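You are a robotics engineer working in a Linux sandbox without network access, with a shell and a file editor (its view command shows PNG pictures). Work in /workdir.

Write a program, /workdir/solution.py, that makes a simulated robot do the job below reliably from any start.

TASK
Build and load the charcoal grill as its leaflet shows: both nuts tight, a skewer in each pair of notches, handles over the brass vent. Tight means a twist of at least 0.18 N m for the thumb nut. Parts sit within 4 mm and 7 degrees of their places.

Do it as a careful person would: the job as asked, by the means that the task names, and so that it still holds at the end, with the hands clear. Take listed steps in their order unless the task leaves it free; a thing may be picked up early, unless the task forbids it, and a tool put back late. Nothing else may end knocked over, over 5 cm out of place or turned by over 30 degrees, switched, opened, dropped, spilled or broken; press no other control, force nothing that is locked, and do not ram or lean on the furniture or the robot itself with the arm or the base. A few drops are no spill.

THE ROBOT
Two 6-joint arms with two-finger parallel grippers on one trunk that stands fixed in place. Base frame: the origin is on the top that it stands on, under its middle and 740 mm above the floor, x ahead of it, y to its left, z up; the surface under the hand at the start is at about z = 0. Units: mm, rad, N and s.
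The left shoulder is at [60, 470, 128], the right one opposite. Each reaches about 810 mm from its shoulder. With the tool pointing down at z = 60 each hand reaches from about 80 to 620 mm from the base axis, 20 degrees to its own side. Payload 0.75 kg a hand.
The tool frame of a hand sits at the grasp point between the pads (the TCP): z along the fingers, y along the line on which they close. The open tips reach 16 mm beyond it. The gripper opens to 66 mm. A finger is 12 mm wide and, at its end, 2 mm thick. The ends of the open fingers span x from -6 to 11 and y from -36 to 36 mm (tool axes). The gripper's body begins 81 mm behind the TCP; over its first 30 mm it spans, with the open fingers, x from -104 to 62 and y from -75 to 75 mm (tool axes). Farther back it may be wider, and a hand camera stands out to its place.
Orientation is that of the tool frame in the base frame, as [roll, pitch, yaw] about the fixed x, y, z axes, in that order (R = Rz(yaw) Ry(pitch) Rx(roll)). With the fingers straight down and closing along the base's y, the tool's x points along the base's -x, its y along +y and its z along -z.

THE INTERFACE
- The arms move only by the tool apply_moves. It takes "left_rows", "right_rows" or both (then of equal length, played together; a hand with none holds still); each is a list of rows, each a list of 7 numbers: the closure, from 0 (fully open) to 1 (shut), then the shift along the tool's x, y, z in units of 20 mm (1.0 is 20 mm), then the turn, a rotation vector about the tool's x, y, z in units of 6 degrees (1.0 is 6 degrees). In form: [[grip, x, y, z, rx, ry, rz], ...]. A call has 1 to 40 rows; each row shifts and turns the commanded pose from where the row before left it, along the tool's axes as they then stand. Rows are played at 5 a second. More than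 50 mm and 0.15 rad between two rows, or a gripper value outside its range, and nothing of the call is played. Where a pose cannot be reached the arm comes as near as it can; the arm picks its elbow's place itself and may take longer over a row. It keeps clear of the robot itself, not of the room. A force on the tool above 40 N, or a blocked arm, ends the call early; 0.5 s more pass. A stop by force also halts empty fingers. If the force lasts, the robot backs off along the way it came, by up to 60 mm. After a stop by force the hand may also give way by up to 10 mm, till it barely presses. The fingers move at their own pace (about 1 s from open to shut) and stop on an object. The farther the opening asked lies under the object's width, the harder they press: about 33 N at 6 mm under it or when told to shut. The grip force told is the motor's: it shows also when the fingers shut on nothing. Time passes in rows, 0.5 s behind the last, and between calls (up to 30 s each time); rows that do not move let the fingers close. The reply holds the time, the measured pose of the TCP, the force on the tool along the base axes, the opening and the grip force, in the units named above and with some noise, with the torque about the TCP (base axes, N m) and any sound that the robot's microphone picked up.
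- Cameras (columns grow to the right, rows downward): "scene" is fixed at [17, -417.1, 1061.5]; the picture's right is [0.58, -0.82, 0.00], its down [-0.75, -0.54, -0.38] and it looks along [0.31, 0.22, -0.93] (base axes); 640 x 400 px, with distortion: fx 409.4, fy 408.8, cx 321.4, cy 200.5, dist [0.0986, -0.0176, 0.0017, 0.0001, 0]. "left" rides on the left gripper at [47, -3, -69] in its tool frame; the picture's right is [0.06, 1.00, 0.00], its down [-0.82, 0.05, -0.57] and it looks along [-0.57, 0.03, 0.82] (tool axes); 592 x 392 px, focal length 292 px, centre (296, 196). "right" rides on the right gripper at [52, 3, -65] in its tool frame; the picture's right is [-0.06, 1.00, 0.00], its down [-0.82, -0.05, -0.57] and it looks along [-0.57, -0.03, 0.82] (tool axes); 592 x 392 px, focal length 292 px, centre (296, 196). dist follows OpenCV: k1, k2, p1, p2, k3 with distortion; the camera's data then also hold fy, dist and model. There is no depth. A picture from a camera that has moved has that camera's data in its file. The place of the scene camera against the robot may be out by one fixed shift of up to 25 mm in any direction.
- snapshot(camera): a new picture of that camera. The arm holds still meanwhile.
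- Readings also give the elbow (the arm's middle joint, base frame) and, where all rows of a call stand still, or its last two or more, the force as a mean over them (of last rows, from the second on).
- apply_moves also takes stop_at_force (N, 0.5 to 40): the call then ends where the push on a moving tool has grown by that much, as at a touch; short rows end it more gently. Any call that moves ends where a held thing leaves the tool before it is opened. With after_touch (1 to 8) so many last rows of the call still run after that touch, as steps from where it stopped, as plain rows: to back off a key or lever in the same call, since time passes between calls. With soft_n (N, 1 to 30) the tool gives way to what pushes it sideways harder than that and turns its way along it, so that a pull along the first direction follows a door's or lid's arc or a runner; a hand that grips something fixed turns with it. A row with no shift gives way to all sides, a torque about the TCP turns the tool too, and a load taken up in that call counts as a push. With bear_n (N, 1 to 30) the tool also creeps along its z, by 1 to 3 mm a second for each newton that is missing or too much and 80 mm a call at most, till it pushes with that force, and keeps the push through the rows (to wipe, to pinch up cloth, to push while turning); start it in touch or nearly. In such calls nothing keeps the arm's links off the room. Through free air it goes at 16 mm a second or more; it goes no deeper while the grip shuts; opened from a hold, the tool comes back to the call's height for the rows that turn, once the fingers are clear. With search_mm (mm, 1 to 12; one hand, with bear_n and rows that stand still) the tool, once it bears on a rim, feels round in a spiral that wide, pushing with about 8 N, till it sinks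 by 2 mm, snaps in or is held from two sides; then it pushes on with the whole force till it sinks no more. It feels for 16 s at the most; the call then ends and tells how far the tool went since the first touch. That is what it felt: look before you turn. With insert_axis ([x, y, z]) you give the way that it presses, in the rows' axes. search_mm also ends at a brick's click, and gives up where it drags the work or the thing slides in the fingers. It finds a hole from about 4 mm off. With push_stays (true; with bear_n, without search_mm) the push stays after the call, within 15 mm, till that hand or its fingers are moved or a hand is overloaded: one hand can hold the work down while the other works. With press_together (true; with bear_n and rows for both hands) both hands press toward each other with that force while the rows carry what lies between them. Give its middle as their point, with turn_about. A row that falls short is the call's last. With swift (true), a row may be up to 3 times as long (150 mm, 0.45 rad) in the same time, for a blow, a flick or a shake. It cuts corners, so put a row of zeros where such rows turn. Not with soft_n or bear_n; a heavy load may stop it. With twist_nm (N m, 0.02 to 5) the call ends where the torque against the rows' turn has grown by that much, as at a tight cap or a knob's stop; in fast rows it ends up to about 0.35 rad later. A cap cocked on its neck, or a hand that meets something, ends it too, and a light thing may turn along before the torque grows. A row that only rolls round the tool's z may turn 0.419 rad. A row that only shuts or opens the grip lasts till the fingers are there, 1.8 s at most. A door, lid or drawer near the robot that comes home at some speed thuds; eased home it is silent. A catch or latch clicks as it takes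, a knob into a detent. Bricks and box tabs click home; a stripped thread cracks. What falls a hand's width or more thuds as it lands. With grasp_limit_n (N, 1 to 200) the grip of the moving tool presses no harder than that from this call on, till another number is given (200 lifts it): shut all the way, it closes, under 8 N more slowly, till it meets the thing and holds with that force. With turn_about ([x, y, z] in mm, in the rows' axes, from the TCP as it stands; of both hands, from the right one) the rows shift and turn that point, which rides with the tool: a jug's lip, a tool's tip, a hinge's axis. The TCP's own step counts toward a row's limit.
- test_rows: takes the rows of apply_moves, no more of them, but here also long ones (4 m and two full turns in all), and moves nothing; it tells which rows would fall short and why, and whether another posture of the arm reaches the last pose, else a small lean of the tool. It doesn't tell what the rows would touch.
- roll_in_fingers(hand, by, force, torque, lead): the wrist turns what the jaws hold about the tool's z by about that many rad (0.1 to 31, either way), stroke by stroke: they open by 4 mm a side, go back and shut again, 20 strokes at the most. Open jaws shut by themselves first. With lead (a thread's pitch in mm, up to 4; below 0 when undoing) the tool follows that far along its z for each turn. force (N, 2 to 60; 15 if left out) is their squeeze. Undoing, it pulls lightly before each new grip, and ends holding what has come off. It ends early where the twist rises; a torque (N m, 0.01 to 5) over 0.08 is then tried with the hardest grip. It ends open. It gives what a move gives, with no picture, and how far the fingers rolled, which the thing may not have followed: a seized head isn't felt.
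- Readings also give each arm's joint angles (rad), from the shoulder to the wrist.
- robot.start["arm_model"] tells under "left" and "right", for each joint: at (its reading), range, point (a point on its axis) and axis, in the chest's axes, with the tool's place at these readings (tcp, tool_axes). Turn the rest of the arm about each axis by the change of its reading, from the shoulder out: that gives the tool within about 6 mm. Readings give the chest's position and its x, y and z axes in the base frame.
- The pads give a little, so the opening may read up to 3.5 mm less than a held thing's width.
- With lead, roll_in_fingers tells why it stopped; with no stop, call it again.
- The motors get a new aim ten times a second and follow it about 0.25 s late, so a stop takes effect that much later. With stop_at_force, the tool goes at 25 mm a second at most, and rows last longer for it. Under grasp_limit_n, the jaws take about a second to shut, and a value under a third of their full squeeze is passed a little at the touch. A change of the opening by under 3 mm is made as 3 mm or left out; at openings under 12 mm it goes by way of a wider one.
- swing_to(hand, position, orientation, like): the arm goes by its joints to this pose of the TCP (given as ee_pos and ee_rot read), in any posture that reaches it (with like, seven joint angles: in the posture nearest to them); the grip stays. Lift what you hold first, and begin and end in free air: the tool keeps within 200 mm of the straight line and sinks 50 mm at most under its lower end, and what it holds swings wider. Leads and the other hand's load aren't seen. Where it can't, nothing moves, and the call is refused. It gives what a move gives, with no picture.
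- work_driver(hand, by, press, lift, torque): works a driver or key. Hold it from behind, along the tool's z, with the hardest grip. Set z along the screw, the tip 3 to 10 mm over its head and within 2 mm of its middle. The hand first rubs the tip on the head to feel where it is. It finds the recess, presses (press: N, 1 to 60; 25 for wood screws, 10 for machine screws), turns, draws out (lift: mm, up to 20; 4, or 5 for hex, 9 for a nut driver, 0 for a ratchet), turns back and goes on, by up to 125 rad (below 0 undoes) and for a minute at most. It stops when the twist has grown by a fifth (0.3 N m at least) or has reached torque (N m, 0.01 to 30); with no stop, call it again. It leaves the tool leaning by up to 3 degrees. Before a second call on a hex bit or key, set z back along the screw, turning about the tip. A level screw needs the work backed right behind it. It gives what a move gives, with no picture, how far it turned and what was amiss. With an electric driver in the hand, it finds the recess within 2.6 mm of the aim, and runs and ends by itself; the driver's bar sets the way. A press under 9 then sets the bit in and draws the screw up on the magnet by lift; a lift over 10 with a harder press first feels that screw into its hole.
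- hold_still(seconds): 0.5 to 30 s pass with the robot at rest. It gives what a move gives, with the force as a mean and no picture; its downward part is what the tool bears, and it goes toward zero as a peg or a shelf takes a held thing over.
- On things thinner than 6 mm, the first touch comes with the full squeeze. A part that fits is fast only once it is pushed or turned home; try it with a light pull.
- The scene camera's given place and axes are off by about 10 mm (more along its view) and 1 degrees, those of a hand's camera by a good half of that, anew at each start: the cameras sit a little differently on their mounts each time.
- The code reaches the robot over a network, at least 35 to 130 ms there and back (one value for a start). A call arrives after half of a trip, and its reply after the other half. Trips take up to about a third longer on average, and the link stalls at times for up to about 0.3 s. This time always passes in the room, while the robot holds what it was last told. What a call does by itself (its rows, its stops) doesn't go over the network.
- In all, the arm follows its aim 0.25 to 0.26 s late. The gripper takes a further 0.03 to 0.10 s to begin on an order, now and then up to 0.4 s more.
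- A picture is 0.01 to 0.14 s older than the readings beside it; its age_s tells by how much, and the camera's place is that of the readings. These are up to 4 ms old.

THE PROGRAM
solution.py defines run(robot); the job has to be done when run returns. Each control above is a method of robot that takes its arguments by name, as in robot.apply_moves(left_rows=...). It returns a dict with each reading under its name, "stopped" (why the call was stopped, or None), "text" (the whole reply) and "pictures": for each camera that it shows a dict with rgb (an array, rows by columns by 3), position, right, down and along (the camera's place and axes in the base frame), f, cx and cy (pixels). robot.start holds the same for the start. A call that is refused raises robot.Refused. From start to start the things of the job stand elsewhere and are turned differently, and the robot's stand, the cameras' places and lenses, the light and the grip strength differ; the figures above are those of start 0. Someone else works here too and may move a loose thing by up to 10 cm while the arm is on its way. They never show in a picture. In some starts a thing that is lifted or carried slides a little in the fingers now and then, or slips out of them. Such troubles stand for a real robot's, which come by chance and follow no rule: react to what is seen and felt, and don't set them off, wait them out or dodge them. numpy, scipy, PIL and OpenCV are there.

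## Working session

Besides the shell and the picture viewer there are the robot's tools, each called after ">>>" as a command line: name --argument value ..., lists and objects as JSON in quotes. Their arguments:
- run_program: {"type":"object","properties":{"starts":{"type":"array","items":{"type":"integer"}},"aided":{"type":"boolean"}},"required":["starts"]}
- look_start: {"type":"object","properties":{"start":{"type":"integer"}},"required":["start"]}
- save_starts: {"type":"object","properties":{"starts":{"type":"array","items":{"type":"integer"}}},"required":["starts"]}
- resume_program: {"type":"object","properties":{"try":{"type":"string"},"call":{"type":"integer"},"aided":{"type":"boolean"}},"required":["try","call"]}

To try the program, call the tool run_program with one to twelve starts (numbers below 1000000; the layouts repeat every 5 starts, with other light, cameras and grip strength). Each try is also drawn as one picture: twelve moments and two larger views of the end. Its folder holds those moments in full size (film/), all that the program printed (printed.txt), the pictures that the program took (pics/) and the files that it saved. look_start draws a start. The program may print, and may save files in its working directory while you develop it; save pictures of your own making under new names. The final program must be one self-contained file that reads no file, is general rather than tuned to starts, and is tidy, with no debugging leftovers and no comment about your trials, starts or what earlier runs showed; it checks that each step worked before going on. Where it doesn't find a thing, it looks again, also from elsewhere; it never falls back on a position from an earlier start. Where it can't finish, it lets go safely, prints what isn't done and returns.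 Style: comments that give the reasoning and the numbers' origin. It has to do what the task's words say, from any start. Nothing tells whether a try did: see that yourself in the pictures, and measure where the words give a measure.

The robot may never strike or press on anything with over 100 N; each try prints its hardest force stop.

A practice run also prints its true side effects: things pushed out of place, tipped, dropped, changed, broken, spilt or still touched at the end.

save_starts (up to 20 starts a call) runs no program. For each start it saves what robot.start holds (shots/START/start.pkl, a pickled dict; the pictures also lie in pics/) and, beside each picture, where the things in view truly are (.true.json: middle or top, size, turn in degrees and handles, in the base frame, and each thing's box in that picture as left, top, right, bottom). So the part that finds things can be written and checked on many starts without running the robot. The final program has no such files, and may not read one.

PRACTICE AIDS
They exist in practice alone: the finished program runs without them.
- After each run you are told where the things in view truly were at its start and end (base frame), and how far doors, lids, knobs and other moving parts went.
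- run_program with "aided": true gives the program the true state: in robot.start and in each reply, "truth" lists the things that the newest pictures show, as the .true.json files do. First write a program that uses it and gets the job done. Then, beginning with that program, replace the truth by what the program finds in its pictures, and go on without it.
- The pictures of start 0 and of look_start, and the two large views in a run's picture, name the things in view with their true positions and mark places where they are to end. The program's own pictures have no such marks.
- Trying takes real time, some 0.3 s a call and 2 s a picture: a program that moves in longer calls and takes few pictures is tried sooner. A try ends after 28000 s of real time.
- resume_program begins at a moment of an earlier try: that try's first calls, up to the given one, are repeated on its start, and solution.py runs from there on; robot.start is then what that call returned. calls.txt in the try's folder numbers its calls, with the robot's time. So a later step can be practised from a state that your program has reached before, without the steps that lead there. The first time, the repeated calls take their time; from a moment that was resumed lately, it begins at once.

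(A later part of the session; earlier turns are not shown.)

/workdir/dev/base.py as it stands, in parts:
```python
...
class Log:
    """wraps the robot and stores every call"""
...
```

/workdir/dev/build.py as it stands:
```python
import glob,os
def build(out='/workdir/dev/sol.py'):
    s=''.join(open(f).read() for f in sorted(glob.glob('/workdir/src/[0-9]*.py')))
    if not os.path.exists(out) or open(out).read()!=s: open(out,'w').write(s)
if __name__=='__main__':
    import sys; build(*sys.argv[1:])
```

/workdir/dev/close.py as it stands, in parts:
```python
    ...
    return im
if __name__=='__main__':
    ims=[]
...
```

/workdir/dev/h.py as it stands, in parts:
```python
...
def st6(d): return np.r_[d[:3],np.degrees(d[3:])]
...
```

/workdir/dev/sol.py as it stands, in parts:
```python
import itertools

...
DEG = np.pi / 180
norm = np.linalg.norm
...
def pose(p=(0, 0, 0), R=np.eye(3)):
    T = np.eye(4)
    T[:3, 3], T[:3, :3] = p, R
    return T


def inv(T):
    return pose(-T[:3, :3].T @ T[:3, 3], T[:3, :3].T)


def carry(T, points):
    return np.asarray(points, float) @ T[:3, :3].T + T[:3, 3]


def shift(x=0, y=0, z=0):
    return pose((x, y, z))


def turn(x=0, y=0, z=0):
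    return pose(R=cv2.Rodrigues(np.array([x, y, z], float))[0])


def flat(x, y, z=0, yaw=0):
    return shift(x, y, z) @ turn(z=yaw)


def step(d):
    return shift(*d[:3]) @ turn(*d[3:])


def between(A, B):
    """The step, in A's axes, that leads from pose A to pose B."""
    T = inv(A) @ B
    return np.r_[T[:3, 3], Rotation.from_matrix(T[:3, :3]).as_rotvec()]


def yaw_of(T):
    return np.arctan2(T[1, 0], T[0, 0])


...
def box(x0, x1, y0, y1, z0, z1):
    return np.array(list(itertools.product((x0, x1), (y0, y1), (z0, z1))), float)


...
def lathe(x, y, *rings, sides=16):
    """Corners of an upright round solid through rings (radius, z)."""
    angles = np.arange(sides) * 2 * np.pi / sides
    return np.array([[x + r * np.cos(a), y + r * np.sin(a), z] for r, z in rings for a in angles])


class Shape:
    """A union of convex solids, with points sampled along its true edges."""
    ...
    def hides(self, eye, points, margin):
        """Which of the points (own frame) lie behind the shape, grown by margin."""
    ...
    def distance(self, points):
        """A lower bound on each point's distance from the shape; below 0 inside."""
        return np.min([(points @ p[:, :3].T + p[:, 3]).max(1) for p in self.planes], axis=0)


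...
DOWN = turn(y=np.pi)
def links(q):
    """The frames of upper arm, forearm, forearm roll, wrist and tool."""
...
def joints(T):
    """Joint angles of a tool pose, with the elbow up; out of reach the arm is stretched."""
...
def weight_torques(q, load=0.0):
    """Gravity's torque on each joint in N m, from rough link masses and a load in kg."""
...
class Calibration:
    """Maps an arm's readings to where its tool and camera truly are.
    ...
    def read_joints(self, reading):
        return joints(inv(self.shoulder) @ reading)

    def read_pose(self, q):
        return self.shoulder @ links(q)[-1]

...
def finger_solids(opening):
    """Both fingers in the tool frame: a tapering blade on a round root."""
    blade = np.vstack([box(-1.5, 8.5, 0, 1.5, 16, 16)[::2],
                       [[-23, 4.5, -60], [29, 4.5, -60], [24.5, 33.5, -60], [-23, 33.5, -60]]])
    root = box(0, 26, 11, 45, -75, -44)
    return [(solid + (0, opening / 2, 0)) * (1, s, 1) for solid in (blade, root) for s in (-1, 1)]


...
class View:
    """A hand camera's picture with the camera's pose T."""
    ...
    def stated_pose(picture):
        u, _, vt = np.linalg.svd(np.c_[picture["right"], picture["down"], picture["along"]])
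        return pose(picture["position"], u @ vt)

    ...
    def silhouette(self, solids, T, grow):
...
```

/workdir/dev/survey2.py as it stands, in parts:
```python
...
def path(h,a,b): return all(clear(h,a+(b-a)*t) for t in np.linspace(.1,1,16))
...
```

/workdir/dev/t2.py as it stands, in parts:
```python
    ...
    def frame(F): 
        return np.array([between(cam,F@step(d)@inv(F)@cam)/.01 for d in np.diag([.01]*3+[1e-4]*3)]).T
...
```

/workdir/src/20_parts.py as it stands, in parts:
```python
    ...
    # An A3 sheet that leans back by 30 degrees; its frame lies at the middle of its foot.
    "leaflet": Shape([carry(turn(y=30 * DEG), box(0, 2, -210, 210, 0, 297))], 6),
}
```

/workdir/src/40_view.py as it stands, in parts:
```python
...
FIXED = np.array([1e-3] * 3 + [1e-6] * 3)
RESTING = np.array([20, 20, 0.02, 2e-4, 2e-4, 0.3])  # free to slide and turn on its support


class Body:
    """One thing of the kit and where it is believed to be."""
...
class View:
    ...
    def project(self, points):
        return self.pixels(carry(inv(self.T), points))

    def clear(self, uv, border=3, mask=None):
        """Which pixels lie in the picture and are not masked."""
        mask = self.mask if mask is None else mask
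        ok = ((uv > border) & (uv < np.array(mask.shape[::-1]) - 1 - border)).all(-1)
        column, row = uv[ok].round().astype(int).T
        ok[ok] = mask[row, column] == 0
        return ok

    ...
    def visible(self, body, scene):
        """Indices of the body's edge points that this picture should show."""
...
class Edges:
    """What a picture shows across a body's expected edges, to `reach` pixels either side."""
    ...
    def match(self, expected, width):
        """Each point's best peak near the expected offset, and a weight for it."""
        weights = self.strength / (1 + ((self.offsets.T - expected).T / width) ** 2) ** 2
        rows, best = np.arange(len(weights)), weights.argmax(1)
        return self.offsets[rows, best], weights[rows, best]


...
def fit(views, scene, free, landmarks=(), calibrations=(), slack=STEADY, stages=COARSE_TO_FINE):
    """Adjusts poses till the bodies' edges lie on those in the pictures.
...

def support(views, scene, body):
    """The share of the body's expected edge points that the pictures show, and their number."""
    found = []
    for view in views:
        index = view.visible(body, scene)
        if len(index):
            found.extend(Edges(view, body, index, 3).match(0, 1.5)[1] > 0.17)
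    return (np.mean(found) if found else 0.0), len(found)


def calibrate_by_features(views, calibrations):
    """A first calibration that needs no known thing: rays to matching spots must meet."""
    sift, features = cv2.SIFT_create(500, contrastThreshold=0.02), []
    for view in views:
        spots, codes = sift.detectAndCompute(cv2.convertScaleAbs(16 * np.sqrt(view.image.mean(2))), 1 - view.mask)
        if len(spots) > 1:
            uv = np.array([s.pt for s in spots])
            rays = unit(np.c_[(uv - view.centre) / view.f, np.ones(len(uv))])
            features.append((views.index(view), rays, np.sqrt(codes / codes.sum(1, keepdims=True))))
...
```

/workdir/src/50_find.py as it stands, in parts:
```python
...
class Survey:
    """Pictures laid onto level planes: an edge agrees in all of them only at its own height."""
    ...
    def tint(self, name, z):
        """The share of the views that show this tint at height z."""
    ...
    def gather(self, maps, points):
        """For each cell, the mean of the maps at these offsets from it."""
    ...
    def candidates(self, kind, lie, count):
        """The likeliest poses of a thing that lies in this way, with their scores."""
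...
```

View /workdir/v/a.png

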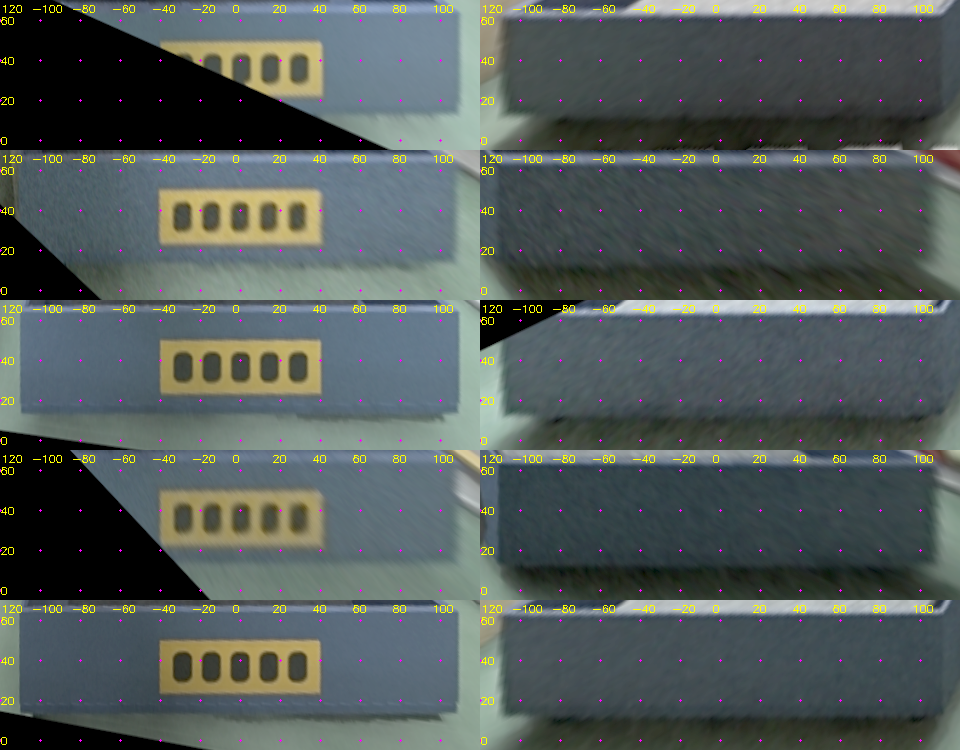

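```bash
cd /workdir && python - <<'E'
p='src/50_find.py';s=open(p).read()
s+='''
    def leaflet(self):
        """The leaflet's pose, from the notch that it cuts out of the table's green."""
        green, y = self.tint("green", 0), np.linspace(-204, 204, 24)
        inside = np.array([(4, v) for v in y] + [(x, s * 204) for x in (10, 20, 30, 40) for s in (-1, 1)])
        outside = np.array([(-4, v) for v in y] + [(x, s * 218) for x in (0, 5, 10, 15) for s in (-1, 1)])
        options = []
        for yaw in np.arange(-20, 20, 0.8) * DEG:
            R = turn(z=yaw)[:2, :2]
            contrast = self.gather([green] * 32, outside @ R.T) - self.gather([green] * 32, inside @ R.T)
            _, score, _, cell = cv2.minMaxLoc(contrast)
            options.append((score, *self.origin + self.CELL * np.array(cell), 0, yaw))
        score, *place = max(options)
        return [Body("leaflet", flat(*place))] if score > 0.4 else []

    def walls(self):
        """A wall may stand wherever the table is seen to end, ahead and on the right."""
        green = cv2.morphologyEx((self.tint("green", 0) > 128).astype(np.uint8), cv2.MORPH_OPEN, np.ones((7, 7)))
        rim = cv2.convexHull(cv2.findNonZero(green))[:, 0] * self.CELL + self.origin
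        middle, walls = (rim.min(0) + rim.max(0)) / 2, []
        for side in (0, -90):
            reach, yaw = min((((rim - middle) @ turn(z=yaw)[:2, 0]).max(), yaw)
                             for yaw in (side + np.arange(-8, 8, 0.25)) * DEG)
            walls.append(Body("wall", flat(*middle, 0, yaw) @ shift(x=reach)))
        return walls


def colours(views, scene, body, points):
    """The colours that the views show at these points of the body, where nothing hides them."""
    found, points = [], carry(body.T, points)
    for view in views:
        uv = view.project(points)
        shown = view.clear(uv) & (carry(inv(view.T), points)[:, 2] > 25)
        for other in {body, *scene}:
            shown &= ~other.shape.hides(carry(inv(other.T), view.T[:3, 3]), carry(inv(other.T), points), -0.05)
        found.extend(view.image[tuple(uv[shown].round().astype(int).T[::-1])])
    return np.array(found).reshape(-1, 3)


def gap(shape, T, body):
    """A lower bound on the distance between a shape at pose T and a body, up to 30 mm."""
    least = 30.0
    for a, b, M in ((shape, body.shape, inv(body.T) @ T), (body.shape, shape, inv(T) @ body.T)):
        if norm(carry(M, a.centre) - b.centre) < a.radius + b.radius + least:
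            points = carry(M, a.points)
            near = ((points > b.corners.min(0) - 30) & (points < b.corners.max(0) + 30)).all(1)
            least = b.distance(points[near]).min(initial=least)
    return least


# Tall things are found first, so that they can be masked while lower ones are sought.
SEARCH_ORDER = (("case", "long brick", "short brick"), ("clamp", "grate", "rest", "skewer", "nut"), ("log",))


def discover(views, scene, wanted, area):
    """Bodies for as many of the wanted kinds as the views show in the area."""
    found = []
    for kinds in SEARCH_ORDER:
        survey = None
        for kind in [k for k in kinds if k in wanted]:
            survey, count, options = survey or Survey(views, scene + found, area), wanted.count(kind), []
            for score, T in survey.candidates(kind, shift(z=4 * (kind == "skewer")), count + 6):
                body = Body(kind, T)
                if score > 0.2 and all(gap(body.shape, T, other) > -2 for other in scene + found):
                    fit(views, scene + found, {body: ROUGHLY}, slack=FIXED)
                    options.append((support(views, scene + found, body)[0], score, body))
            print(kind, [(round(a, 2), round(b, 2), c.T[:3, 3].round().tolist()) for a, b, c in options])
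            for share, score, body in sorted(options, key=lambda o: -o[0] * o[1]):
                if count and share > 0.45 and all(gap(body.shape, body.T, other) > -2 for other in found):
                    found.append(body)
                    count -= 1
    return found
'''
open(p,'w').write(s)
p='src/40_view.py';s=open(p).read()
s=s.replace('''RESTING = np.array([20, 20, 0.02, 2e-4, 2e-4, 0.3])  # free to slide and turn on its support
''','''RESTING = np.array([20, 20, 0.02, 2e-4, 2e-4, 0.3])  # free to slide and turn on its support
ROUGHLY = np.array([20, 20, 2, 0.002, 0.002, 0.3])  # likewise, with the support's height in doubt
''')
open(p,'w').write(s)
p='src/20_parts.py';s=open(p).read()
s=s.replace('''0, 297))], 6),
''','''0, 297))], 6),
    "wall": Shape([box(0, 200, -900, 900, -100, 900)], 500),
''')
open(p,'w').write(s)
E
cat > dev/f3.py <<'E'
from h import *
KIT=['case']+['long brick']*4+['short brick']*2+['grate']+['log']*3+['clamp','nut','rest']*2+['skewer']*4
for st in map(int,sys.argv[1:]):
    V,C,B=survey(st);V=V[1::2];t=time.time()
    S=Survey(V,[],(20,820,-700,480));room=S.leaflet()+S.walls()
    print(st,[(b.kind,b.T[:2,3].round(),round(yaw_of(b.T)/DEG,1)) for b in room])
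    F=discover(V,room,KIT,(60,700,-620,420))
    print(len(F),time.time()-t,[(b.kind[0],round(min([norm(b.T[:2,3]-f.T[:2,3]) for f in F if f.kind==b.kind]+[999]),1)) for b in B])
E
python dev/f3.py 20 21 | sed 's/np.float64//g; s/\.0,/,/g'
```

```text
20 [('leaflet', array([ 526., -132.]), (-3.2)), ('wall', array([727., -79.]), (-2.3)), ('wall', array([ 370., -606.]), (-91.0))]
case [((0.89), 0.82, [250, -141, -0.0]), ((0.55), 0.55, [250, -122, -0.0]), ((0.54), 0.54, [249, -170, -0.0]), ((0.5), 0.5, [250, -102, -1.0]), ((0.49), 0.46, [249, -192, -0.0]), ((0.37), 0.45, [269, -141, -1.0]), ((0.45), 0.45, [250, -80, -1.0])]
long brick [((0.74), 0.86, [411, 99, -0.0]), ((0.83), 0.84, [416, 35, -0.0]), ((0.85), 0.83, [277, 30, -0.0]), ((0.78), 0.82, [279, 88, -0.0]), ((0.58), 0.7, [362, 153, -1.0]), ((0.47), 0.65, [397, 40, -0.0]), ((0.45), 0.64, [389, 101, -0.0]), ((0.41), 0.64, [298, 82, -1.0]), ((0.59), 0.64, [382, 152, -1.0]), ((0.46), 0.62, [424, 97, -0.0])]
short brick [((0.91), 0.83, [372, 152, -1.0]), ((0.7), 0.8, [406, 38, -0.0]), ((0.74), 0.8, [401, 100, -0.0]), ((0.76), 0.79, [421, 98, -0.0]), ((0.71), 0.79, [426, 32, -0.0]), ((0.7), 0.78, [289, 85, -1.0]), ((0.77), 0.77, [267, 29, -0.0]), ((0.7), 0.77, [287, 31, -0.0])]
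clamp [((0.74), 0.68, [431, 242, 0.0]), ((0.84), 0.66, [268, 219, 1.0]), ((0.52), 0.44, [417, 250, 0.0]), ((0.5), 0.43, [444, 235, 0.0]), ((0.52), 0.42, [283, 222, 1.0]), ((0.48), 0.39, [254, 217, 1.0]), ((0.39), 0.37, [459, 227, 0.0]), ((0.42), 0.35, [398, 260, 0.0])]
grate [((0.58), 0.33, [482, -440, 1.0]), ((0.65), 0.32, [494, -494, 2.0]), ((0.54), 0.31, [477, -419, 1.0]), ((0.89), 0.31, [490, -473, 0.0]), ((0.59), 0.27, [500, -512, -2.0]), ((0.37), 0.26, [474, -403, -3.0]), ((0.42), 0.25, [329, -418, 1.0])]
rest [((0.88), 0.75, [341, -195, -0.0]), ((0.85), 0.65, [439, -118, -0.0]), ((0.73), 0.63, [342, -153, -0.0]), ((0.74), 0.62, [342, -168, -1.0]), ((0.7), 0.61, [340, -217, -1.0]), ((0.68), 0.59, [339, -237, -0.0]), ((0.62), 0.53, [343, -125, -1.0]), ((0.62), 0.51, [436, -151, -0.0])]
skewer [((0.89), 0.47, [267, -387, 6.0]), ((0.89), 0.47, [285, -428, 6.0]), ((0.87), 0.45, [304, -470, 6.0]), ((0.65), 0.33, [261, -444, 3.0]), ((0.79), 0.31, [323, -512, 4.0]), ((0.66), 0.3, [279, -484, 5.0]), ((0.61), 0.28, [312, -417, 4.0]), ((0.67), 0.28, [240, -399, 4.0]), ((0.58), 0.28, [293, -375, 5.0]), ((0.62), 0.26, [330, -458, 4.0])]
nut [((0.94), 0.77, [431, -263, 1.0]), ((0.94), 0.77, [386, -248, 1.0])]
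log [((0.87), 0.64, [386, -91, 0.0]), ((0.85), 0.5, [483, -245, 1.0]), ((0.85), 0.46, [486, -44, 0.0]), ((0.5), 0.41, [386, -69, 1.0]), ((0.48), 0.38, [385, -112, 0.0])]
21 14.559589385986328 [('c', (0.2)), ('l', (0.4)), ('l', (0.4)), ('l', (0.1)), ('l', (0.0)), ('s', (156.5)), ('s', (0.3)), ('g', (0.2)), ('l', (0.3)), ('l', (0.0)), ('l', (0.2)), ('c', (0.3)), ('c', (0.1)), ('r', (0.2)), ('r', (0.2)), ('s', (0.8))]
21 [('leaflet', array([551., -91.]), (4.8)), ('wall', array([745., -25.]), (5.0)), ('wall', array([ 441., -569.]), (-85.5))]
case [((0.86), 0.76, [285, -146, -0.0]), ((0.54), 0.54, [282, -130, -0.0]), ((0.53), 0.53, [289, -165, -0.0]), ((0.49), 0.5, [293, -183, -0.0]), ((0.47), 0.49, [278, -111, -0.0]), ((0.45), 0.47, [297, -204, -0.0]), ((0.44), 0.44, [274, -92, -0.0])]
long brick [((0.89), 0.85, [366, 132, -0.0]), ((0.85), 0.77, [183, 17, 0.0]), ((0.83), 0.76, [188, 81, -0.0]), ((0.83), 0.68, [461, 84, -0.0]), ((0.47), 0.67, [349, 132, -0.0]), ((0.59), 0.65, [428, 224, -0.0]), ((0.47), 0.62, [383, 133, -0.0]), ((0.53), 0.61, [447, 216, -0.0]), ((0.42), 0.6, [442, 86, -0.0]), ((0.49), 0.6, [198, 19, 0.0])]
short brick [((0.88), 0.81, [438, 220, -0.0]), ((0.74), 0.81, [356, 132, -0.0]), ((0.74), 0.79, [376, 133, -0.0]), ((0.8), 0.75, [193, 19, 0.0]), ((0.75), 0.75, [451, 85, -0.0]), ((0.79), 0.73, [196, 76, -0.0]), ((0.73), 0.69, [173, 16, 0.0]), ((0.69), 0.69, [179, 86, -0.0])]
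clamp [((0.89), 0.66, [383, 325, 1.0]), ((0.72), 0.52, [173, 288, 1.0]), ((0.54), 0.42, [369, 324, 1.0]), ((0.52), 0.39, [398, 326, 1.0]), ((0.42), 0.35, [343, 323, 1.0]), ((0.59), 0.34, [326, -454, 1.0]), ((0.41), 0.34, [382, 342, 0.0]), ((0.5), 0.33, [185, 293, 1.0])]
grate [((0.85), 0.34, [527, -402, 0.0]), ((0.56), 0.33, [521, -364, 1.0]), ((0.52), 0.3, [531, -379, -2.0]), ((0.66), 0.29, [531, -435, -0.0]), ((0.39), 0.28, [300, -446, -0.0]), ((0.33), 0.27, [301, -401, -1.0]), ((0.49), 0.26, [516, -381, -1.0])]
rest [((0.86), 0.66, [401, -83, 0.0]), ((0.88), 0.62, [458, -58, 0.0]), ((0.62), 0.53, [407, -114, -0.0]), ((0.66), 0.53, [396, -57, -0.0]), ((0.62), 0.51, [393, -40, 0.0]), ((0.62), 0.5, [459, -91, -0.0]), ((0.68), 0.48, [458, -73, -0.0])]
skewer [((0.86), 0.46, [370, -470, 6.0]), ((0.87), 0.43, [366, -425, 6.0]), ((0.87), 0.43, [363, -380, 6.0]), ((0.63), 0.31, [341, -473, 4.0]), ((0.63), 0.3, [333, -382, 6.0]), ((0.62), 0.29, [337, -428, 4.0]), ((0.56), 0.24, [391, -377, 5.0]), ((0.59), 0.24, [399, -468, 5.0]), ((0.55), 0.22, [395, -423, 5.0])]
nut [((0.89), 0.77, [412, -281, 1.0]), ((0.9), 0.73, [406, -234, 1.0])]
log [((0.8), 0.45, [515, -247, 1.0]), ((0.81), 0.41, [505, -95, 1.0]), ((0.79), 0.37, [496, 4, 0.0]), ((0.47), 0.37, [145, -474, -3.0])]
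20 15.055091619491577 [('c', (0.1)), ('l', (0.1)), ('l', (0.3)), ('l', (0.1)), ('l', (0.2)), ('s', (170.6)), ('s', (0.2)), ('g', (0.3)), ('l', (0.3)), ('l', (0.3)), ('l', (0.4)), ('c', (0.4)), ('c', (0.2)), ('r', (0.0)), ('r', (0.1)), ('s', (0.9))]
```

```bash
cd /workdir && python - <<'E'
p='src/50_find.py';s=open(p).read()
i=s.index('# Tall things are found first')
s=s[:i]+'''# Tall and telling things come first, so that they are masked while the others are sought.
SEARCH_ORDER = ("case", "long brick", "short brick", "nut", "skewer", "clamp", "rest", "grate", "log")


def discover(views, scene, wanted, area):
    """Bodies for as many of the wanted kinds as the views show in the area."""
    known = list(scene)
    for kind in [k for k in SEARCH_ORDER if k in wanted]:
        count, options = wanted.count(kind), []
        for score, T in Survey(views, known, area).candidates(kind, shift(z=5 * (kind == "skewer")), count + 4):
            body = Body(kind, T)
            if score > 0.2 and all(gap(body.shape, T, other) > -3 for other in known):
                fit(views, known, {body: ROUGHLY}, slack=FIXED)
                options.append((support(views, known, body)[0], score, body))
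        print(kind, [(round(a, 2), round(b, 2)) for a, b, c in options])
        for share, score, body in sorted(options, key=lambda o: -o[0] ** 2 * o[1]):
            if count and share > 0.55 and all(gap(body.shape, body.T, other) > -3 for other in known):
                known.append(body)
                count -= 1
    return known[len(scene):]
'''
open(p,'w').write(s)
p='src/40_view.py';s=open(p).read()
i=s.index('def support');j=s.index('def calibrate_by')
s=s[:i]+'''def support(views, scene, body):
    """The share of the body's expected edges that the pictures show, and how many points were expected.

    The few edges across a long thing count as much as the many along it, since only they
    tell whether it has moved lengthwise.
    """
    found, lengthwise = np.zeros((2, 0), bool)
    for view in views:
        index = view.visible(body, scene)
        if len(index):
            found = np.r_[found, Edges(view, body, index, 3).match(0, 1.5)[1] > 0.17]
            lengthwise = np.r_[lengthwise, np.abs(body.shape.along[index, 0]) > 0.9]
    weights = 1 / (10 + np.where(lengthwise, lengthwise.sum(), (~lengthwise).sum()))
    return float(found @ weights / (weights.sum() + 1e-9)), len(found)


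'''+s[j:]
open(p,'w').write(s)
E
(python dev/f3.py 20 21 22 > /tmp/o1 &  python dev/f3.py 23 24 > /tmp/o2; wait); cat /tmp/o1 /tmp/o2 | sed 's/np.float64//g; s/\.0,/,/g; s/0\././g; s/[(),]//g'
```

```text
20 ['leaflet' array[ 526. -132.] -3.2 'wall' array[727. -79.] -2.3 'wall' array[ 37. -606.] -91.0]
case [.89 .82 .52 .55 .5 .54 .48 .5 .46 .46]
long brick [.75 .86 .83 .84 .78 .82 .86 .8 .54 .7 .42 .65 .39 .64 .41 .64]
short brick [.92 .81 .96 .68 .46 .6 .49 .54 .4 .5 .48 .48]
nut [.94 .77 .95 .77]
skewer [.89 .48 .89 .47 .87 .45 .64 .31 .8 .31 .68 .3 .6 .28 .56 .27]
clamp [.93 .69 .72 .68 .47 .44 .45 .43 .48 .43 .48 .4]
rest [.86 .75 .83 .65 .67 .63 .69 .62 .63 .61 .62 .59]
grate [.64 .33 .71 .32 .57 .31 .9 .31 .65 .27]
log [.9 .64 .87 .5 .88 .46 .4 .41 .38 .38]
21 13.765292644500732 ['c' .2 'l' .4 'l' .4 'l' .1 'l' .0 's' .2 's' .3 'g' .2 'l' .3 'l' .0 'l' .2 'c' .3 'c' .1 'r' .2 'r' .2 's' .8]
21 ['leaflet' array[551. -91.] 4.8 'wall' array[745. -25.] 5.0 'wall' array[ 441. -569.] -85.5]
case [.86 .76 .52 .54 .5 .53 .46 .5 .45 .49]
long brick [.89 .85 .85 .77 .83 .76 .83 .68 .43 .67 .58 .65 .42 .62 .52 .61]
short brick [.88 .81 .45 .56 .93 .55 .4 .53 .32 .43 .28 .37]
nut [.87 .77 .88 .73]
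skewer [.85 .46 .87 .44 .86 .42 .63 .31 .63 .3 .61 .28 .59 .24 .52 .24]
clamp [.88 .66 .84 .52 .51 .42 .51 .39 .37 .35 .42 .34]
rest [.84 .66 .85 .62 .55 .53 .6 .53 .54 .51]
grate [.86 .34 .6 .33 .49 .3 .69 .29 .43 .26]
log [.84 .45 .83 .41 .81 .37 .45 .37]
20 12.931931495666504 ['c' .1 'l' .1 'l' .3 'l' .1 'l' .2 's' .1 's' .2 'g' .3 'l' .3 'l' .3 'l' .4 'c' .4 'c' .2 'r' .0 'r' .1 's' .9]
22 ['leaflet' array[ 536. -164.] -1.6 'wall' array[73. -83.] -1.5 'wall' array[ 364. -617.] -91.8]
case [.9 .77 .53 .54 .53 .53 .49 .49 .48 .49]
long brick [.8 .86 .82 .84 .86 .83 .8 .81 .63 .65 .61 .64 .42 .64 .4 .63]
short brick [.94 .83 .94 .76 .44 .56 .39 .54 .43 .51 .49 .5]
nut [.94 .81 .93 .58]
skewer [.92 .5 .93 .48 .91 .46 .92 .44 .72 .33 .73 .33 .72 .31 .65 .3]
clamp [.91 .6 .79 .6 .52 .41 .47 .41 .52 .36 .49 .36]
rest [.88 .66 .86 .66 .66 .55 .62 .55 .67 .52]
grate [.94 .43 .76 .36 .55 .31]
log [.94 .58 .91 .51 .91 .49 .58 .43 .45 .4 .45 .37]
21 12.879586219787598 ['c' .1 'l' .3 'l' .1 'l' .1 'l' .2 's' .2 's' .1 'g' .3 'l' .2 'l' .2 'c' .5 'c' .2 'r' .3 'r' .2 's' 1.0 's' .9 'l' .2]
23 ['leaflet' array[546. -96.] 4.0 'wall' array[741. -27.] 4.5 'wall' array[ 438. -571.] -85.8]
case [.84 .81 .45 .55 .46 .54 .4 .5 .41 .48]
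long brick [.81 .86 .8 .79 .83 .77 .81 .72 .6 .67 .69 .66 .59 .64 .39 .62]
short brick [.89 .81 .91 .75 .5 .63 .42 .58 .48 .57 .44 .56]
nut [.9 .79 .89 .76]
skewer [.83 .45 .84 .43 .82 .42 .84 .41 .62 .33 .6 .31 .59 .3 .56 .28]
clamp [.73 .66 .89 .63 .44 .43 .47 .42 .5 .36 .45 .36]
rest [.79 .7 .79 .61 .51 .53 .56 .48 .57 .48]
grate [.79 .38 .65 .37 .59 .36 .57 .31 .51 .28]
log [.82 .54 .78 .5 .79 .48 .55 .41 .57 .39 .46 .39 .54 .39]
21 14.156329870223999 ['c' .3 'l' .2 'l' .2 'l' .1 'l' .2 's' .2 's' .3 'g' 3.4 'l' .2 'l' .1 'l' .1 'c' .4 'c' .1 'r' .1 'r' .1 's' 1.0]
24 ['leaflet' array[ 538. -139.] -1.6 'wall' array[74. -76.] -1.5 'wall' array[ 369. -602.] -91.8]
case [.89 .78 .51 .53 .5 .52 .46 .46 .45 .46]
long brick [.69 .85 .9 .82 .82 .82 .56 .67 .47 .66 .65 .65 .43 .64 .41 .62]
short brick [.91 .75 .43 .54 .82 .54 .61 .49 .46 .48 .33 .44]
nut [.93 .79 .93 .74]
skewer [.91 .51 .91 .49 .66 .35 .69 .34 .92 .33 .58 .3 .73 .28 .63 .27]
clamp [.74 .68 .77 .65 .49 .44 .47 .43 .41 .43 .46 .42]
rest [.9 .69 .88 .65 .63 .55 .66 .53 .6 .51 .61 .5]
grate [.68 .42 .75 .42 .84 .39 .76 .34 .63 .33]
log [.91 .5 .93 .5 .93 .48 .52 .35 .4 .34]
20 13.117356061935425 ['c' .2 'l' .1 'l' .2 'l' .1 's' 126.6 's' .2 'g' 4.5 'l' .2 'l' .2 'l' .2 'c' .4 'c' .0 'r' .1 'r' .1 's' .7 's' .7 'l' 126.6]
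```

```bash
cd /workdir && python - <<'E'
p='src/40_view.py';s=open(p).read()
i=s.index('def support');j=s.index('def calibrate_by')
s=s[:i]+'''def support(views, scene, body):
    """The share of the body's expected edges that the pictures show, and how many points were expected.

    A thing that has moved lengthwise still fits along most of its length, so the worst
    sixth of it makes up half of the result.
    """
    found, place = [], []
    for view in views:
        index = view.visible(body, scene)
        if len(index):
            found.extend(Edges(view, body, index, 3).match(0, 1.5)[1] > 0.17)
            place.extend(body.shape.points[index, 0])
    if not found:
        return 0.0, 0
    share, sixths = np.mean(found), np.linspace(*np.sort(body.shape.corners[:, 0])[[0, -1]], 7)
    hits, expected = (np.histogram(place, sixths, weights=w)[0] for w in (np.array(found, float), None))
    return (share + ((hits + 10 * share) / (expected + 10)).min()) / 2, len(found)


'''+s[j:]
open(p,'w').write(s)
E
(python dev/f3.py 20 21 22 > /tmp/o1 &  python dev/f3.py 23 24 > /tmp/o2; wait); cat /tmp/o1 /tmp/o2 | grep -v leaflet| sed 's/np.float64//g; s/\.0,/,/g; s/0\././g; s/, \.[0-9]*)//g; s/[(),]//g' | cut -c1-60 | paste - - - - -
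```

```text
case [.87 .38 .38 .33 .35]	long brick [.73 .8 .75 .81 .35 .3 .29 .28]	short brick [.9 .93 .32 .32 .26 .33]	nut [.91 .91]	skewer [.88 .88 .86 .46 .5 .5 .37 .33]
clamp [.9 .64 .35 .35 .38 .32]	rest [.86 .85 .46 .54 .49 .44]	grate [.36 .49 .3 .87 .35]	log [.79 .75 .78 .29 .28]	20 13.607054471969604 ['c' .2 'l' .4 'l' .4 'l' .1 'l' .0 's
case [.84 .38 .38 .33 .3]	long brick [.86 .8 .8 .82 .26 .33 .3 .27]	short brick [.86 .3 .9 .21 .18 .16]	nut [.85 .86]	skewer [.81 .85 .83 .46 .42 .42 .33 .3]
clamp [.84 .84 .37 .37 .23 .36]	rest [.85 .86 .39 .43 .32]	grate [.8 .36 .41 .4 .4]	log [.72 .77 .74 .43]	20 13.767088890075684 ['c' .1 'l' .1 'l' .3 'l' .1 'l' .2 's
case [.89 .43 .38 .39 .31]	long brick [.78 .8 .82 .75 .36 .32 .28 .28]	short brick [.92 .93 .23 .21 .26 .3]	nut [.93 .92]	skewer [.88 .9 .9 .89 .48 .51 .5 .39]
clamp [.88 .77 .41 .34 .41 .36]	rest [.88 .87 .4 .38 .4]	grate [.92 .51 .48]	log [.89 .84 .84 .56 .42 .38]	21 13.26426649093628 ['c' .1 'l' .3 'l' .1 'l' .1 'l' .2 's'
case [.81 .3 .34 .3 .26]	long brick [.77 .75 .8 .8 .41 .4 .34 .26]	short brick [.88 .89 .43 .26 .41 .29]	nut [.84 .83]	skewer [.79 .83 .78 .82 .43 .41 .4 .38]
clamp [.67 .86 .3 .35 .4 .28]	rest [.8 .81 .32 .35 .34]	grate [.71 .51 .35 .36 .28]	log [.73 .72 .78 .54 .55 .4 .52]	21 13.955532550811768 ['c' .3 'l' .2 'l' .2 'l' .1 'l' .2 's
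case [.87 .39 .37 .32 .34]	long brick [.64 .86 .79 .39 .42 .36 .33 .31]	short brick [.86 .91 .42 .24 .27 .63]	nut [.91 .93]	skewer [.88 .9 .44 .47 .91 .34 .52 .36]
clamp [.68 .72 .34 .33 .27 .32]	rest [.9 .88 .38 .42 .34 .39]	grate [.41 .48 .75 .43 .33]	log [.82 .84 .88 .44 .29]	19 14.144377708435059 ['c' .2 'l' .1 'l' .2 'l' .1 's' .0 's
```

```bash
cd /workdir && python --version && python - <<'E'
p='src/50_find.py';s=open(p).read()
s=s.replace('''        print(kind, [(round(a, 2), round(b, 2)) for a, b, c in options])
''','''        dbg(kind, [(round(float(a), 2), round(b, 2)) for a, b, c in options])
''').replace('share > 0.55','share > 0.6')
open(p,'w').write(s)
p='src/20_parts.py';s=open(p).read()
s=s.replace('''-100, 900)], 500),
''','''-100, 900)], 500),
    "mast": Shape([lathe(0, 0, (55, 0), (55, 60), sides=8), lathe(0, 0, (30, 60), (30, 900), sides=8)], 30),
    "arm stand": Shape([lathe(0, 0, (105, 0), (105, 25), (70, 80), (70, 170))], 30),
''')
open(p,'w').write(s)
E
cat > src/60_arm.py <<'E'


# ---------------------------------------------------------------- moving one arm

class Trouble(Exception):
    """A step did not work out."""


@functools.lru_cache(maxsize=None)
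def hand_shape(opening):
    """Fingers, slide bar, camera, bracket and wrist in the tool frame."""
    return Shape(finger_solids(opening) + [box(-38, 30, -75, 75, -115, -81), box(30, 64, -25, 25, -115, -64),
                                           box(-104, -38, -35, 35, -135, -81), box(-40, 40, -40, 40, -230, -115)], 8)


class Arm:
    """One arm, moved by where its tool truly is to be."""

    def __init__(self, robot, side):
        self.robot, self.side, self.outward = robot, side, 1 if side == "left" else -1
        reading = self.reading(robot.start)
        mount = inv(reading) @ View.stated_pose(robot.start["pictures"][side])
        self.calibration = Calibration(shift(60, 470 * self.outward, 128), mount)
        self.aim = shift(*reading[:3, 3] + (0, 0, 7)) @ DOWN  # the commanded pose, in the readings' terms
        self.closure = 0.0
        self.learnt_lag = np.zeros((2, 6))  # per joint, for turning down and up
        self.correction = np.eye(4)  # of the tool's pose, from landmarks near the work
        self.held, self.hold = None, None  # the part in the fingers and its pose in the tool frame
        self.note(robot.start)

    def reading(self, reply):
        return pose(reply[self.side + "_ee_pos"], Rotation.from_euler("xyz", reply[self.side + "_ee_rot"]).as_matrix())

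    def note(self, reply):
        self.q = self.calibration.read_joints(self.reading(reply))
        self.opening = reply[self.side + "_opening"]
        if self.held:
            self.held.T = self.tool @ self.hold

    @property
    def tool(self):
        return self.tool_at(self.q)

    def tool_at(self, q):
        return self.correction @ self.calibration.tool(q)

    def joints_for(self, T):
        return self.calibration.joints_for(inv(self.correction) @ T)

    def allows(self, q):
        """Whether a posture is well inside the joints' ranges and keeps the elbow over the stand."""
        elbow_out = self.outward * (300 * np.sin(q[1]) - 10) * np.sin(q[0]) + 50 * abs(np.cos(q[0]))
        return (q[1] > -0.9 and 0.62 < q[2] < 2.9 and 0.3 < q[4] < 2.1 and abs(q[3]) < 2.5 and abs(q[5]) < 2.9
                and (elbow_out < 72 or self.outward * q[0] > -0.2))

    def lag(self, q, ways):
        """How far the aim must lead each joint for it to reach q, turning in these ways (-1 to 1).

        Shoulder and elbow sag by 2.7 mrad per N m. Friction holds every joint back by a few
        mrad more; what these figures miss is learnt from the readings.
        """
        torques = weight_torques(q, PARTS[self.held.kind].mass if self.held else 0)
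        friction = np.array([2.2, 4.5 + 1.25 * abs(torques[1]), 9, 2.8, 5, 3]) / 1000
        down, up = self.learnt_lag
        return ways * friction - torques * [0, 0.0027, 0.0027, 0, 0, 0] + down + (up - down) * (1 + ways) / 2

    def play(self, aims, still=0, **options):
        """Leads the aim through these postures, in rows that keep under the limits for a row."""
        poses = [self.aim]
        for q in aims:
            start = self.calibration.read_joints(poses[-1])
            for count in itertools.count(1):
                leg = [self.calibration.read_pose(p) for p in np.linspace(start, q, count + 1)]
                if all(norm(d[:3]) < 35 and norm(d[3:]) < 0.13 for d in map(between, leg, leg[1:])):
                    break
            poses += leg[1:]
        poses += poses[-1:] * still
        rows = [[self.closure, *d[:3] / 20, *d[3:] / (6 * DEG)] for d in map(between, poses, poses[1:])]
        for k in range(0, len(rows), 40):
            reply = self.robot.apply_moves(**{self.side + "_rows": np.array(rows[k:k + 40]).tolist()}, **options)
            self.note(reply)
            if reply["stopped"]:
                self.aim = self.reading(reply)
                raise Trouble(f"the {self.side} arm was stopped: {reply['stopped']}")
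        self.aim = poses[-1]

    def swing(self, postures):
        """Goes through the postures by the joints."""
        self.play([q + self.lag(q, np.sign(q - before)) for before, q in zip([self.q, *postures], postures)], still=1)

    def glide(self, T, pace=8, learn=False):
        """Moves the tool straight to T at `pace` mm a row; returns the step that it falls short by."""
        start = self.tool
        way = between(start, T)
        count = max(1, int(max(norm(way[:3]), 100 * norm(way[3:])) / pace))
        postures = np.array([self.q] + [self.joints_for(start @ step(way * k / count)) for k in range(1, count + 1)])
        ways = np.clip(np.diff(postures, axis=0) * count / 0.0007, -1, 1)
        # The first row only takes up the friction, so that all joints set off together.
        aims = [q + self.lag(q, w) for q, w in zip(postures, [ways[0], *ways])]
        if norm(way[:3]) / count < 5:
            # The robot ignores a change of aim under 2 mm. So the last row comes from 5.5 mm
            # back within the shoulder's friction, where the arm does not follow.
            lever = norm(links(postures[-1])[-1][:3, 3])
            aims[-2] = aims[-1] - np.copysign(5.5 / lever, ways[-1, 1]) * np.eye(6)[1]
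        self.play(aims)
        if learn:
            for j in np.nonzero(np.abs(ways[-1]) == 1)[0]:
                self.learnt_lag[int(ways[-1, j] > 0), j] += 0.7 * np.clip(postures[-1, j] - self.q[j], -0.008, 0.008)
        dbg('   glide', (self.tool[:3, 3] - T[:3, 3]).round(1), np.degrees(between(T, self.tool)[3:]).round(1), ((postures[-1] - self.q) * 1000).round(1), ways[-1].round())
        return between(self.tool, T)

    def settle(self, T, tolerance=0.5):
        """Glides to T through free air and corrects till the readings agree with it."""
        for _ in range(4):
            miss = self.glide(T, learn=True)
            if max(norm(miss[:3]), 60 * norm(miss[3:])) < tolerance:
                break

    def set_fingers(self, opening):
        self.closure = float(np.clip(1 - opening / 66, 0, 1))
        self.play([], still=2)

    def look(self):
        view = View(self.robot.snapshot(camera=self.side)["pictures"][self.side], self.calibration)
        view.mask = view.silhouette(finger_solids(self.opening), self.calibration.tool(view.q), 4)
        return view
E
cat > dev/exp2.py <<'E'
import sys; sys.path.insert(0,'/workdir/dev')
from h import *
from base import Log
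def extra(o): return [l for l in o['text'].split('\n') if not l.startswith(('left','right','chest'))]
def run(robot):
    robot=Log(robot);R=Arm(robot,'right');L=Arm(robot,'left')
    L.swing([L.joints_for(shift(330,380,280)@DOWN)])
    def sw(T):
        o=robot.swing_to(hand='right',position=T[:3,3].tolist(),orientation=Rotation.from_matrix(T[:3,:3]).as_euler('xyz').tolist());print(extra(o));R.note(o);R.aim=T
        print('lag',(R.calibration.read_joints(R.aim)-R.q-R.lag(R.q,np.zeros(6)))*1000)
    sw(R.aim)
    T=flat(270,-150,180,1.5)@DOWN
    R.swing([R.joints_for(T)]);print('swing',st6(between(T,R.tool)))
    rng=np.random.default_rng(0)
    for k in range(10):
        T=shift(*rng.uniform(-1,1,3)*(2 if k%2 else 15))@T;print('goal');R.settle(T,.4)
    for k in range(3):
        T=shift(z=-10)@T;R.glide(T)
    for k in range(2):
        o=robot.hold_still(seconds=5);R.note(o);print('hold',st6(between(T,R.tool)))
    print(robot.test_rows(right_rows=[[0,0,0,0,0,0,0]])['text']);print(robot.test_rows(right_rows=[[0,-50,0,0,0,0,0]])['text'])
    try: R.play([R.joints_for(shift(z=40)@T)],stop_at_force=.5)
    except Trouble as e: print(e,extra(robot.log[-1][2]))
    o=robot.hold_still(seconds=1);R.note(o);print('after',st6(between(R.aim,R.tool)))
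    R.glide(shift(z=20)@T);R.glide(T)
    sw(shift(z=20)@T);R.glide(shift(z=30)@T);R.glide(T)
    R.set_fingers(30);print(R.opening,extra(robot.log[-1][2]));R.set_fingers(0);print(R.opening);R.set_fingers(14);print(R.opening)
E
cat > dev/build.py <<'E'
import glob,os,re
def build(out='/workdir/dev/sol.py'):
    s=''.join(open(f).read() for f in sorted(glob.glob('/workdir/src/[0-9]*.py')))
    if out.endswith('sol.py'): s+='\n\ndef dbg(*a): print(*a)\ndef dbgv(*a): pass\n'
    else: s=re.sub(r'^ *dbgv?\(.*\n','',s,flags=re.M)
    if not os.path.exists(out) or open(out).read()!=s: open(out,'w').write(s)
if __name__=='__main__':
    import sys; build(*sys.argv[1:])
E
sed -i 's/^import itertools/import functools\nimport itertools/' src/10_geo.py; sed -i 's/exp1/exp2/' solution.py
```

```text
Python 3.13.15
```

>>> run_program --starts '[20]'

```text
start 20: the program ran to its end; ended at 72 s after 58 calls; force stops 0; side effects: none; picture: runs/011_start20/film.png
truly, at the start (base frame, mm): grill case middle [248.0, -140.0, 53.0], turned -90.0 degrees; long firebrick middle [273.0, 31.0, 39.0], turned 4.0 degrees; long firebrick middle [275.0, 89.0, 39.0], turned -18.0 degrees; long firebrick middle [412.0, 37.0, 39.0], turned -14.0 degrees; long firebrick middle [407.0, 101.0, 39.0], turned -6.0 degrees; short firebrick middle [211.0, 144.0, 39.0], turned 6.0 degrees; short firebrick middle [367.0, 154.0, 39.0], turned -2.0 degrees; fire grate middle [491.0, -469.0, 9.0], turned -76.0 degrees; charcoal log middle [483.0, -41.0, 13.0], turned 0.0 degrees; charcoal log middle [383.0, -89.0, 13.0], turned -1.0 degrees; charcoal log middle [482.0, -241.0, 13.0], turned 0.0 degrees; brick clamp middle [262.0, 220.0, 14.0], turned -80.0 degrees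; brick clamp middle [425.0, 244.0, 14.0], turned -118.0 degrees; skewer rest middle [339.0, -194.0, 10.0], turned -91.0 degrees; skewer rest middle [437.0, -115.0, 10.0], turned -94.0 degrees; tuna skewer middle [254.0, -392.0, 15.0], turned -65.0 degrees
truly, at the end (base frame, mm): grill case middle [248.0, -140.0, 53.0], turned -90.0 degrees; long firebrick middle [273.0, 31.0, 39.0], turned 4.0 degrees; long firebrick middle [275.0, 89.0, 39.0], turned -18.0 degrees; long firebrick middle [412.0, 37.0, 39.0], turned -14.0 degrees; long firebrick middle [407.0, 101.0, 39.0], turned -6.0 degrees; short firebrick middle [211.0, 144.0, 39.0], turned 6.0 degrees; short firebrick middle [367.0, 154.0, 39.0], turned -2.0 degrees; fire grate middle [491.0, -469.0, 9.0], turned -76.0 degrees; charcoal log middle [483.0, -41.0, 13.0], turned 0.0 degrees; charcoal log middle [383.0, -89.0, 13.0], turned -1.0 degrees; charcoal log middle [482.0, -241.0, 13.0], turned 0.0 degrees; brick clamp middle [262.0, 220.0, 14.0], turned -80.0 degrees; brick clamp middle [425.0, 244.0, 14.0], turned -118.0 degrees; skewer rest middle [339.0, -194.0, 10.0], turned -91.0 degrees; skewer rest middle [437.0, -115.0, 10.0], turned -94.0 degrees; tuna skewer middle [254.0, -392.0, 15.0], turned -65.0 degrees
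-3.8] [ 0. -1.  1.  1. -1. -1.]
   glide [ 0.2 -0.2 -0.5] [-0.1 -0.   0. ] [ 1.4 -0.6 -0.9 -1.4  0.7  1.3] [-1. -1. -1.  1.  1. -1.]
   glide [ 0.4 -0.3 -0.5] [ 0.2  0.1 -0.1] [-0.9 -0.1 -1.6  4.2  1.8  0.8] [ 1. -1. -1. -1.  1.  1.]
goal
   glide [ 0.1  2.2 -1.6] [ 0.2 -0.2  0. ] [-3.9 -3.9 -0.5  1.5  8.8 -4.6] [-1. -1. -1.  1.  1. -1.]
   glide [-0.9 -0.1 -0.3] [-0.3  0.2 -0. ] [-0.3 -2.3  1.8 -2.6 -5.9  0.7] [-1. -1. -1.  1.  1. -1.]
   glide [ 0.  -1.   0.2] [-0.1  0.1  0.4] [ 1.8  1.1 -0.8 -0.3 -2.9 -4.6] [-0. -1.  1. -1. -1.  1.]
   glide [ 0.   0.6 -0.8] [ 0.  -0.  -0.1] [-1.1 -1.7 -0.5  0.5  2.6  0.4] [ 1.  1. -1. -0. -1. -1.]
goal
   glide [ 0.4  0.3 -0.5] [ 0.  -0.1 -0.1] [ 0.6 -0.6 -1.  -0.6  3.6  3.3] [-1.  1. -1.  1.  1. -1.]
   glide [-0.5  0.2  0.9] [ 0.   0.1 -0.1] [-2.3 -0.1  3.1  1.6 -4.4 -0.9] [ 1. -1. -1. -1.  1.  1.]
   glide [ 0.1 -1.  -0.9] [0.  0.2 0.4] [ 0.3 -0.1 -3.   2.6 -0.  -6.5] [-1. -0.  1.  1. -1. -1.]
   glide [ 0.1  0.1 -0.4] [-0.1 -0.1 -0.3] [ 1.  -0.7 -0.5 -1.9  1.2  5.9] [ 0. -0. -1.  1. -0. -1.]
   glide [0.2 0.4 1.2] [ 0.1 -0.3 -0.2] [ 0.4  2.5  0.8 -1.4  1.8  4.3] [ 1.  1.  1. -1. -1.  1.]
   glide [0.1 0.1 1.6] [ 0.1 -0.3 -0.2] [ 0.7  3.9  0.4 -1.4  0.8  4.6] [ 1.  1.  1. -1. -1.  1.]
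   glide [0.2 0.4 2.3] [ 0.1 -0.2 -0.2] [-0.1  2.5  4.6 -0.3 -3.7  3.5] [ 1.  1.  1. -1. -1.  1.]
hold [-0.23 -0.07 -1.79 -0.02 -0.17 -0.21]
hold [-0.23 -0.07 -1.79 -0.02 -0.17 -0.21]
every row is in reach
right hand would fall short: row 1 (row 1: the arm is stretched; short by 796.0 mm and 0.0 rad; no clear posture reaches the last pose from here)
the right arm was stopped: stopped in row 1 (right hand): the force on the tool changed by as much as was asked; the commanded pose now lies on the row's line, as far along as the tool got ['time_s: 60.5', "stopped in row 1 (right hand): the force on the tool changed by as much as was asked; the commanded pose now lies on the row's line, as far along as the tool got"]
after [ 0.09 -0.11 -0.    0.    0.11  0.  ]
   glide [1.6 2.4 5.1] [ 0.4 -0.7  0.4] [-0.   2.4 14.  -0.7 -2.8 -6.3] [-1. -1. -1. -0.  1.  1.]
   glide [1.  2.  4.9] [ 0.4 -0.3  0. ] [-2.6  1.7 14.5  3.  -8.5 -3.7] [-0.  1.  1. -1. -1. -1.]
['time_s: 65.5']
lag [-2.24  3.32 -8.78  0.02 11.08 -3.4 ]
   glide [-0.  -0.8  2.5] [ 0.  -0.3  0.1] [ 2.4  6.2  0.5 -2.3 -2.2  0.4] [-1. -1. -1.  1.  1. -1.]
   glide [-0.1  0.2  1.9] [-0.1 -0.1  0.1] [ 0.7  1.7  4.3 -2.5 -5.1 -1.1] [ 1.  1.  1. -1. -1.  1.]
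30.1 ['time_s: 69.7']
0.0
14.1
```

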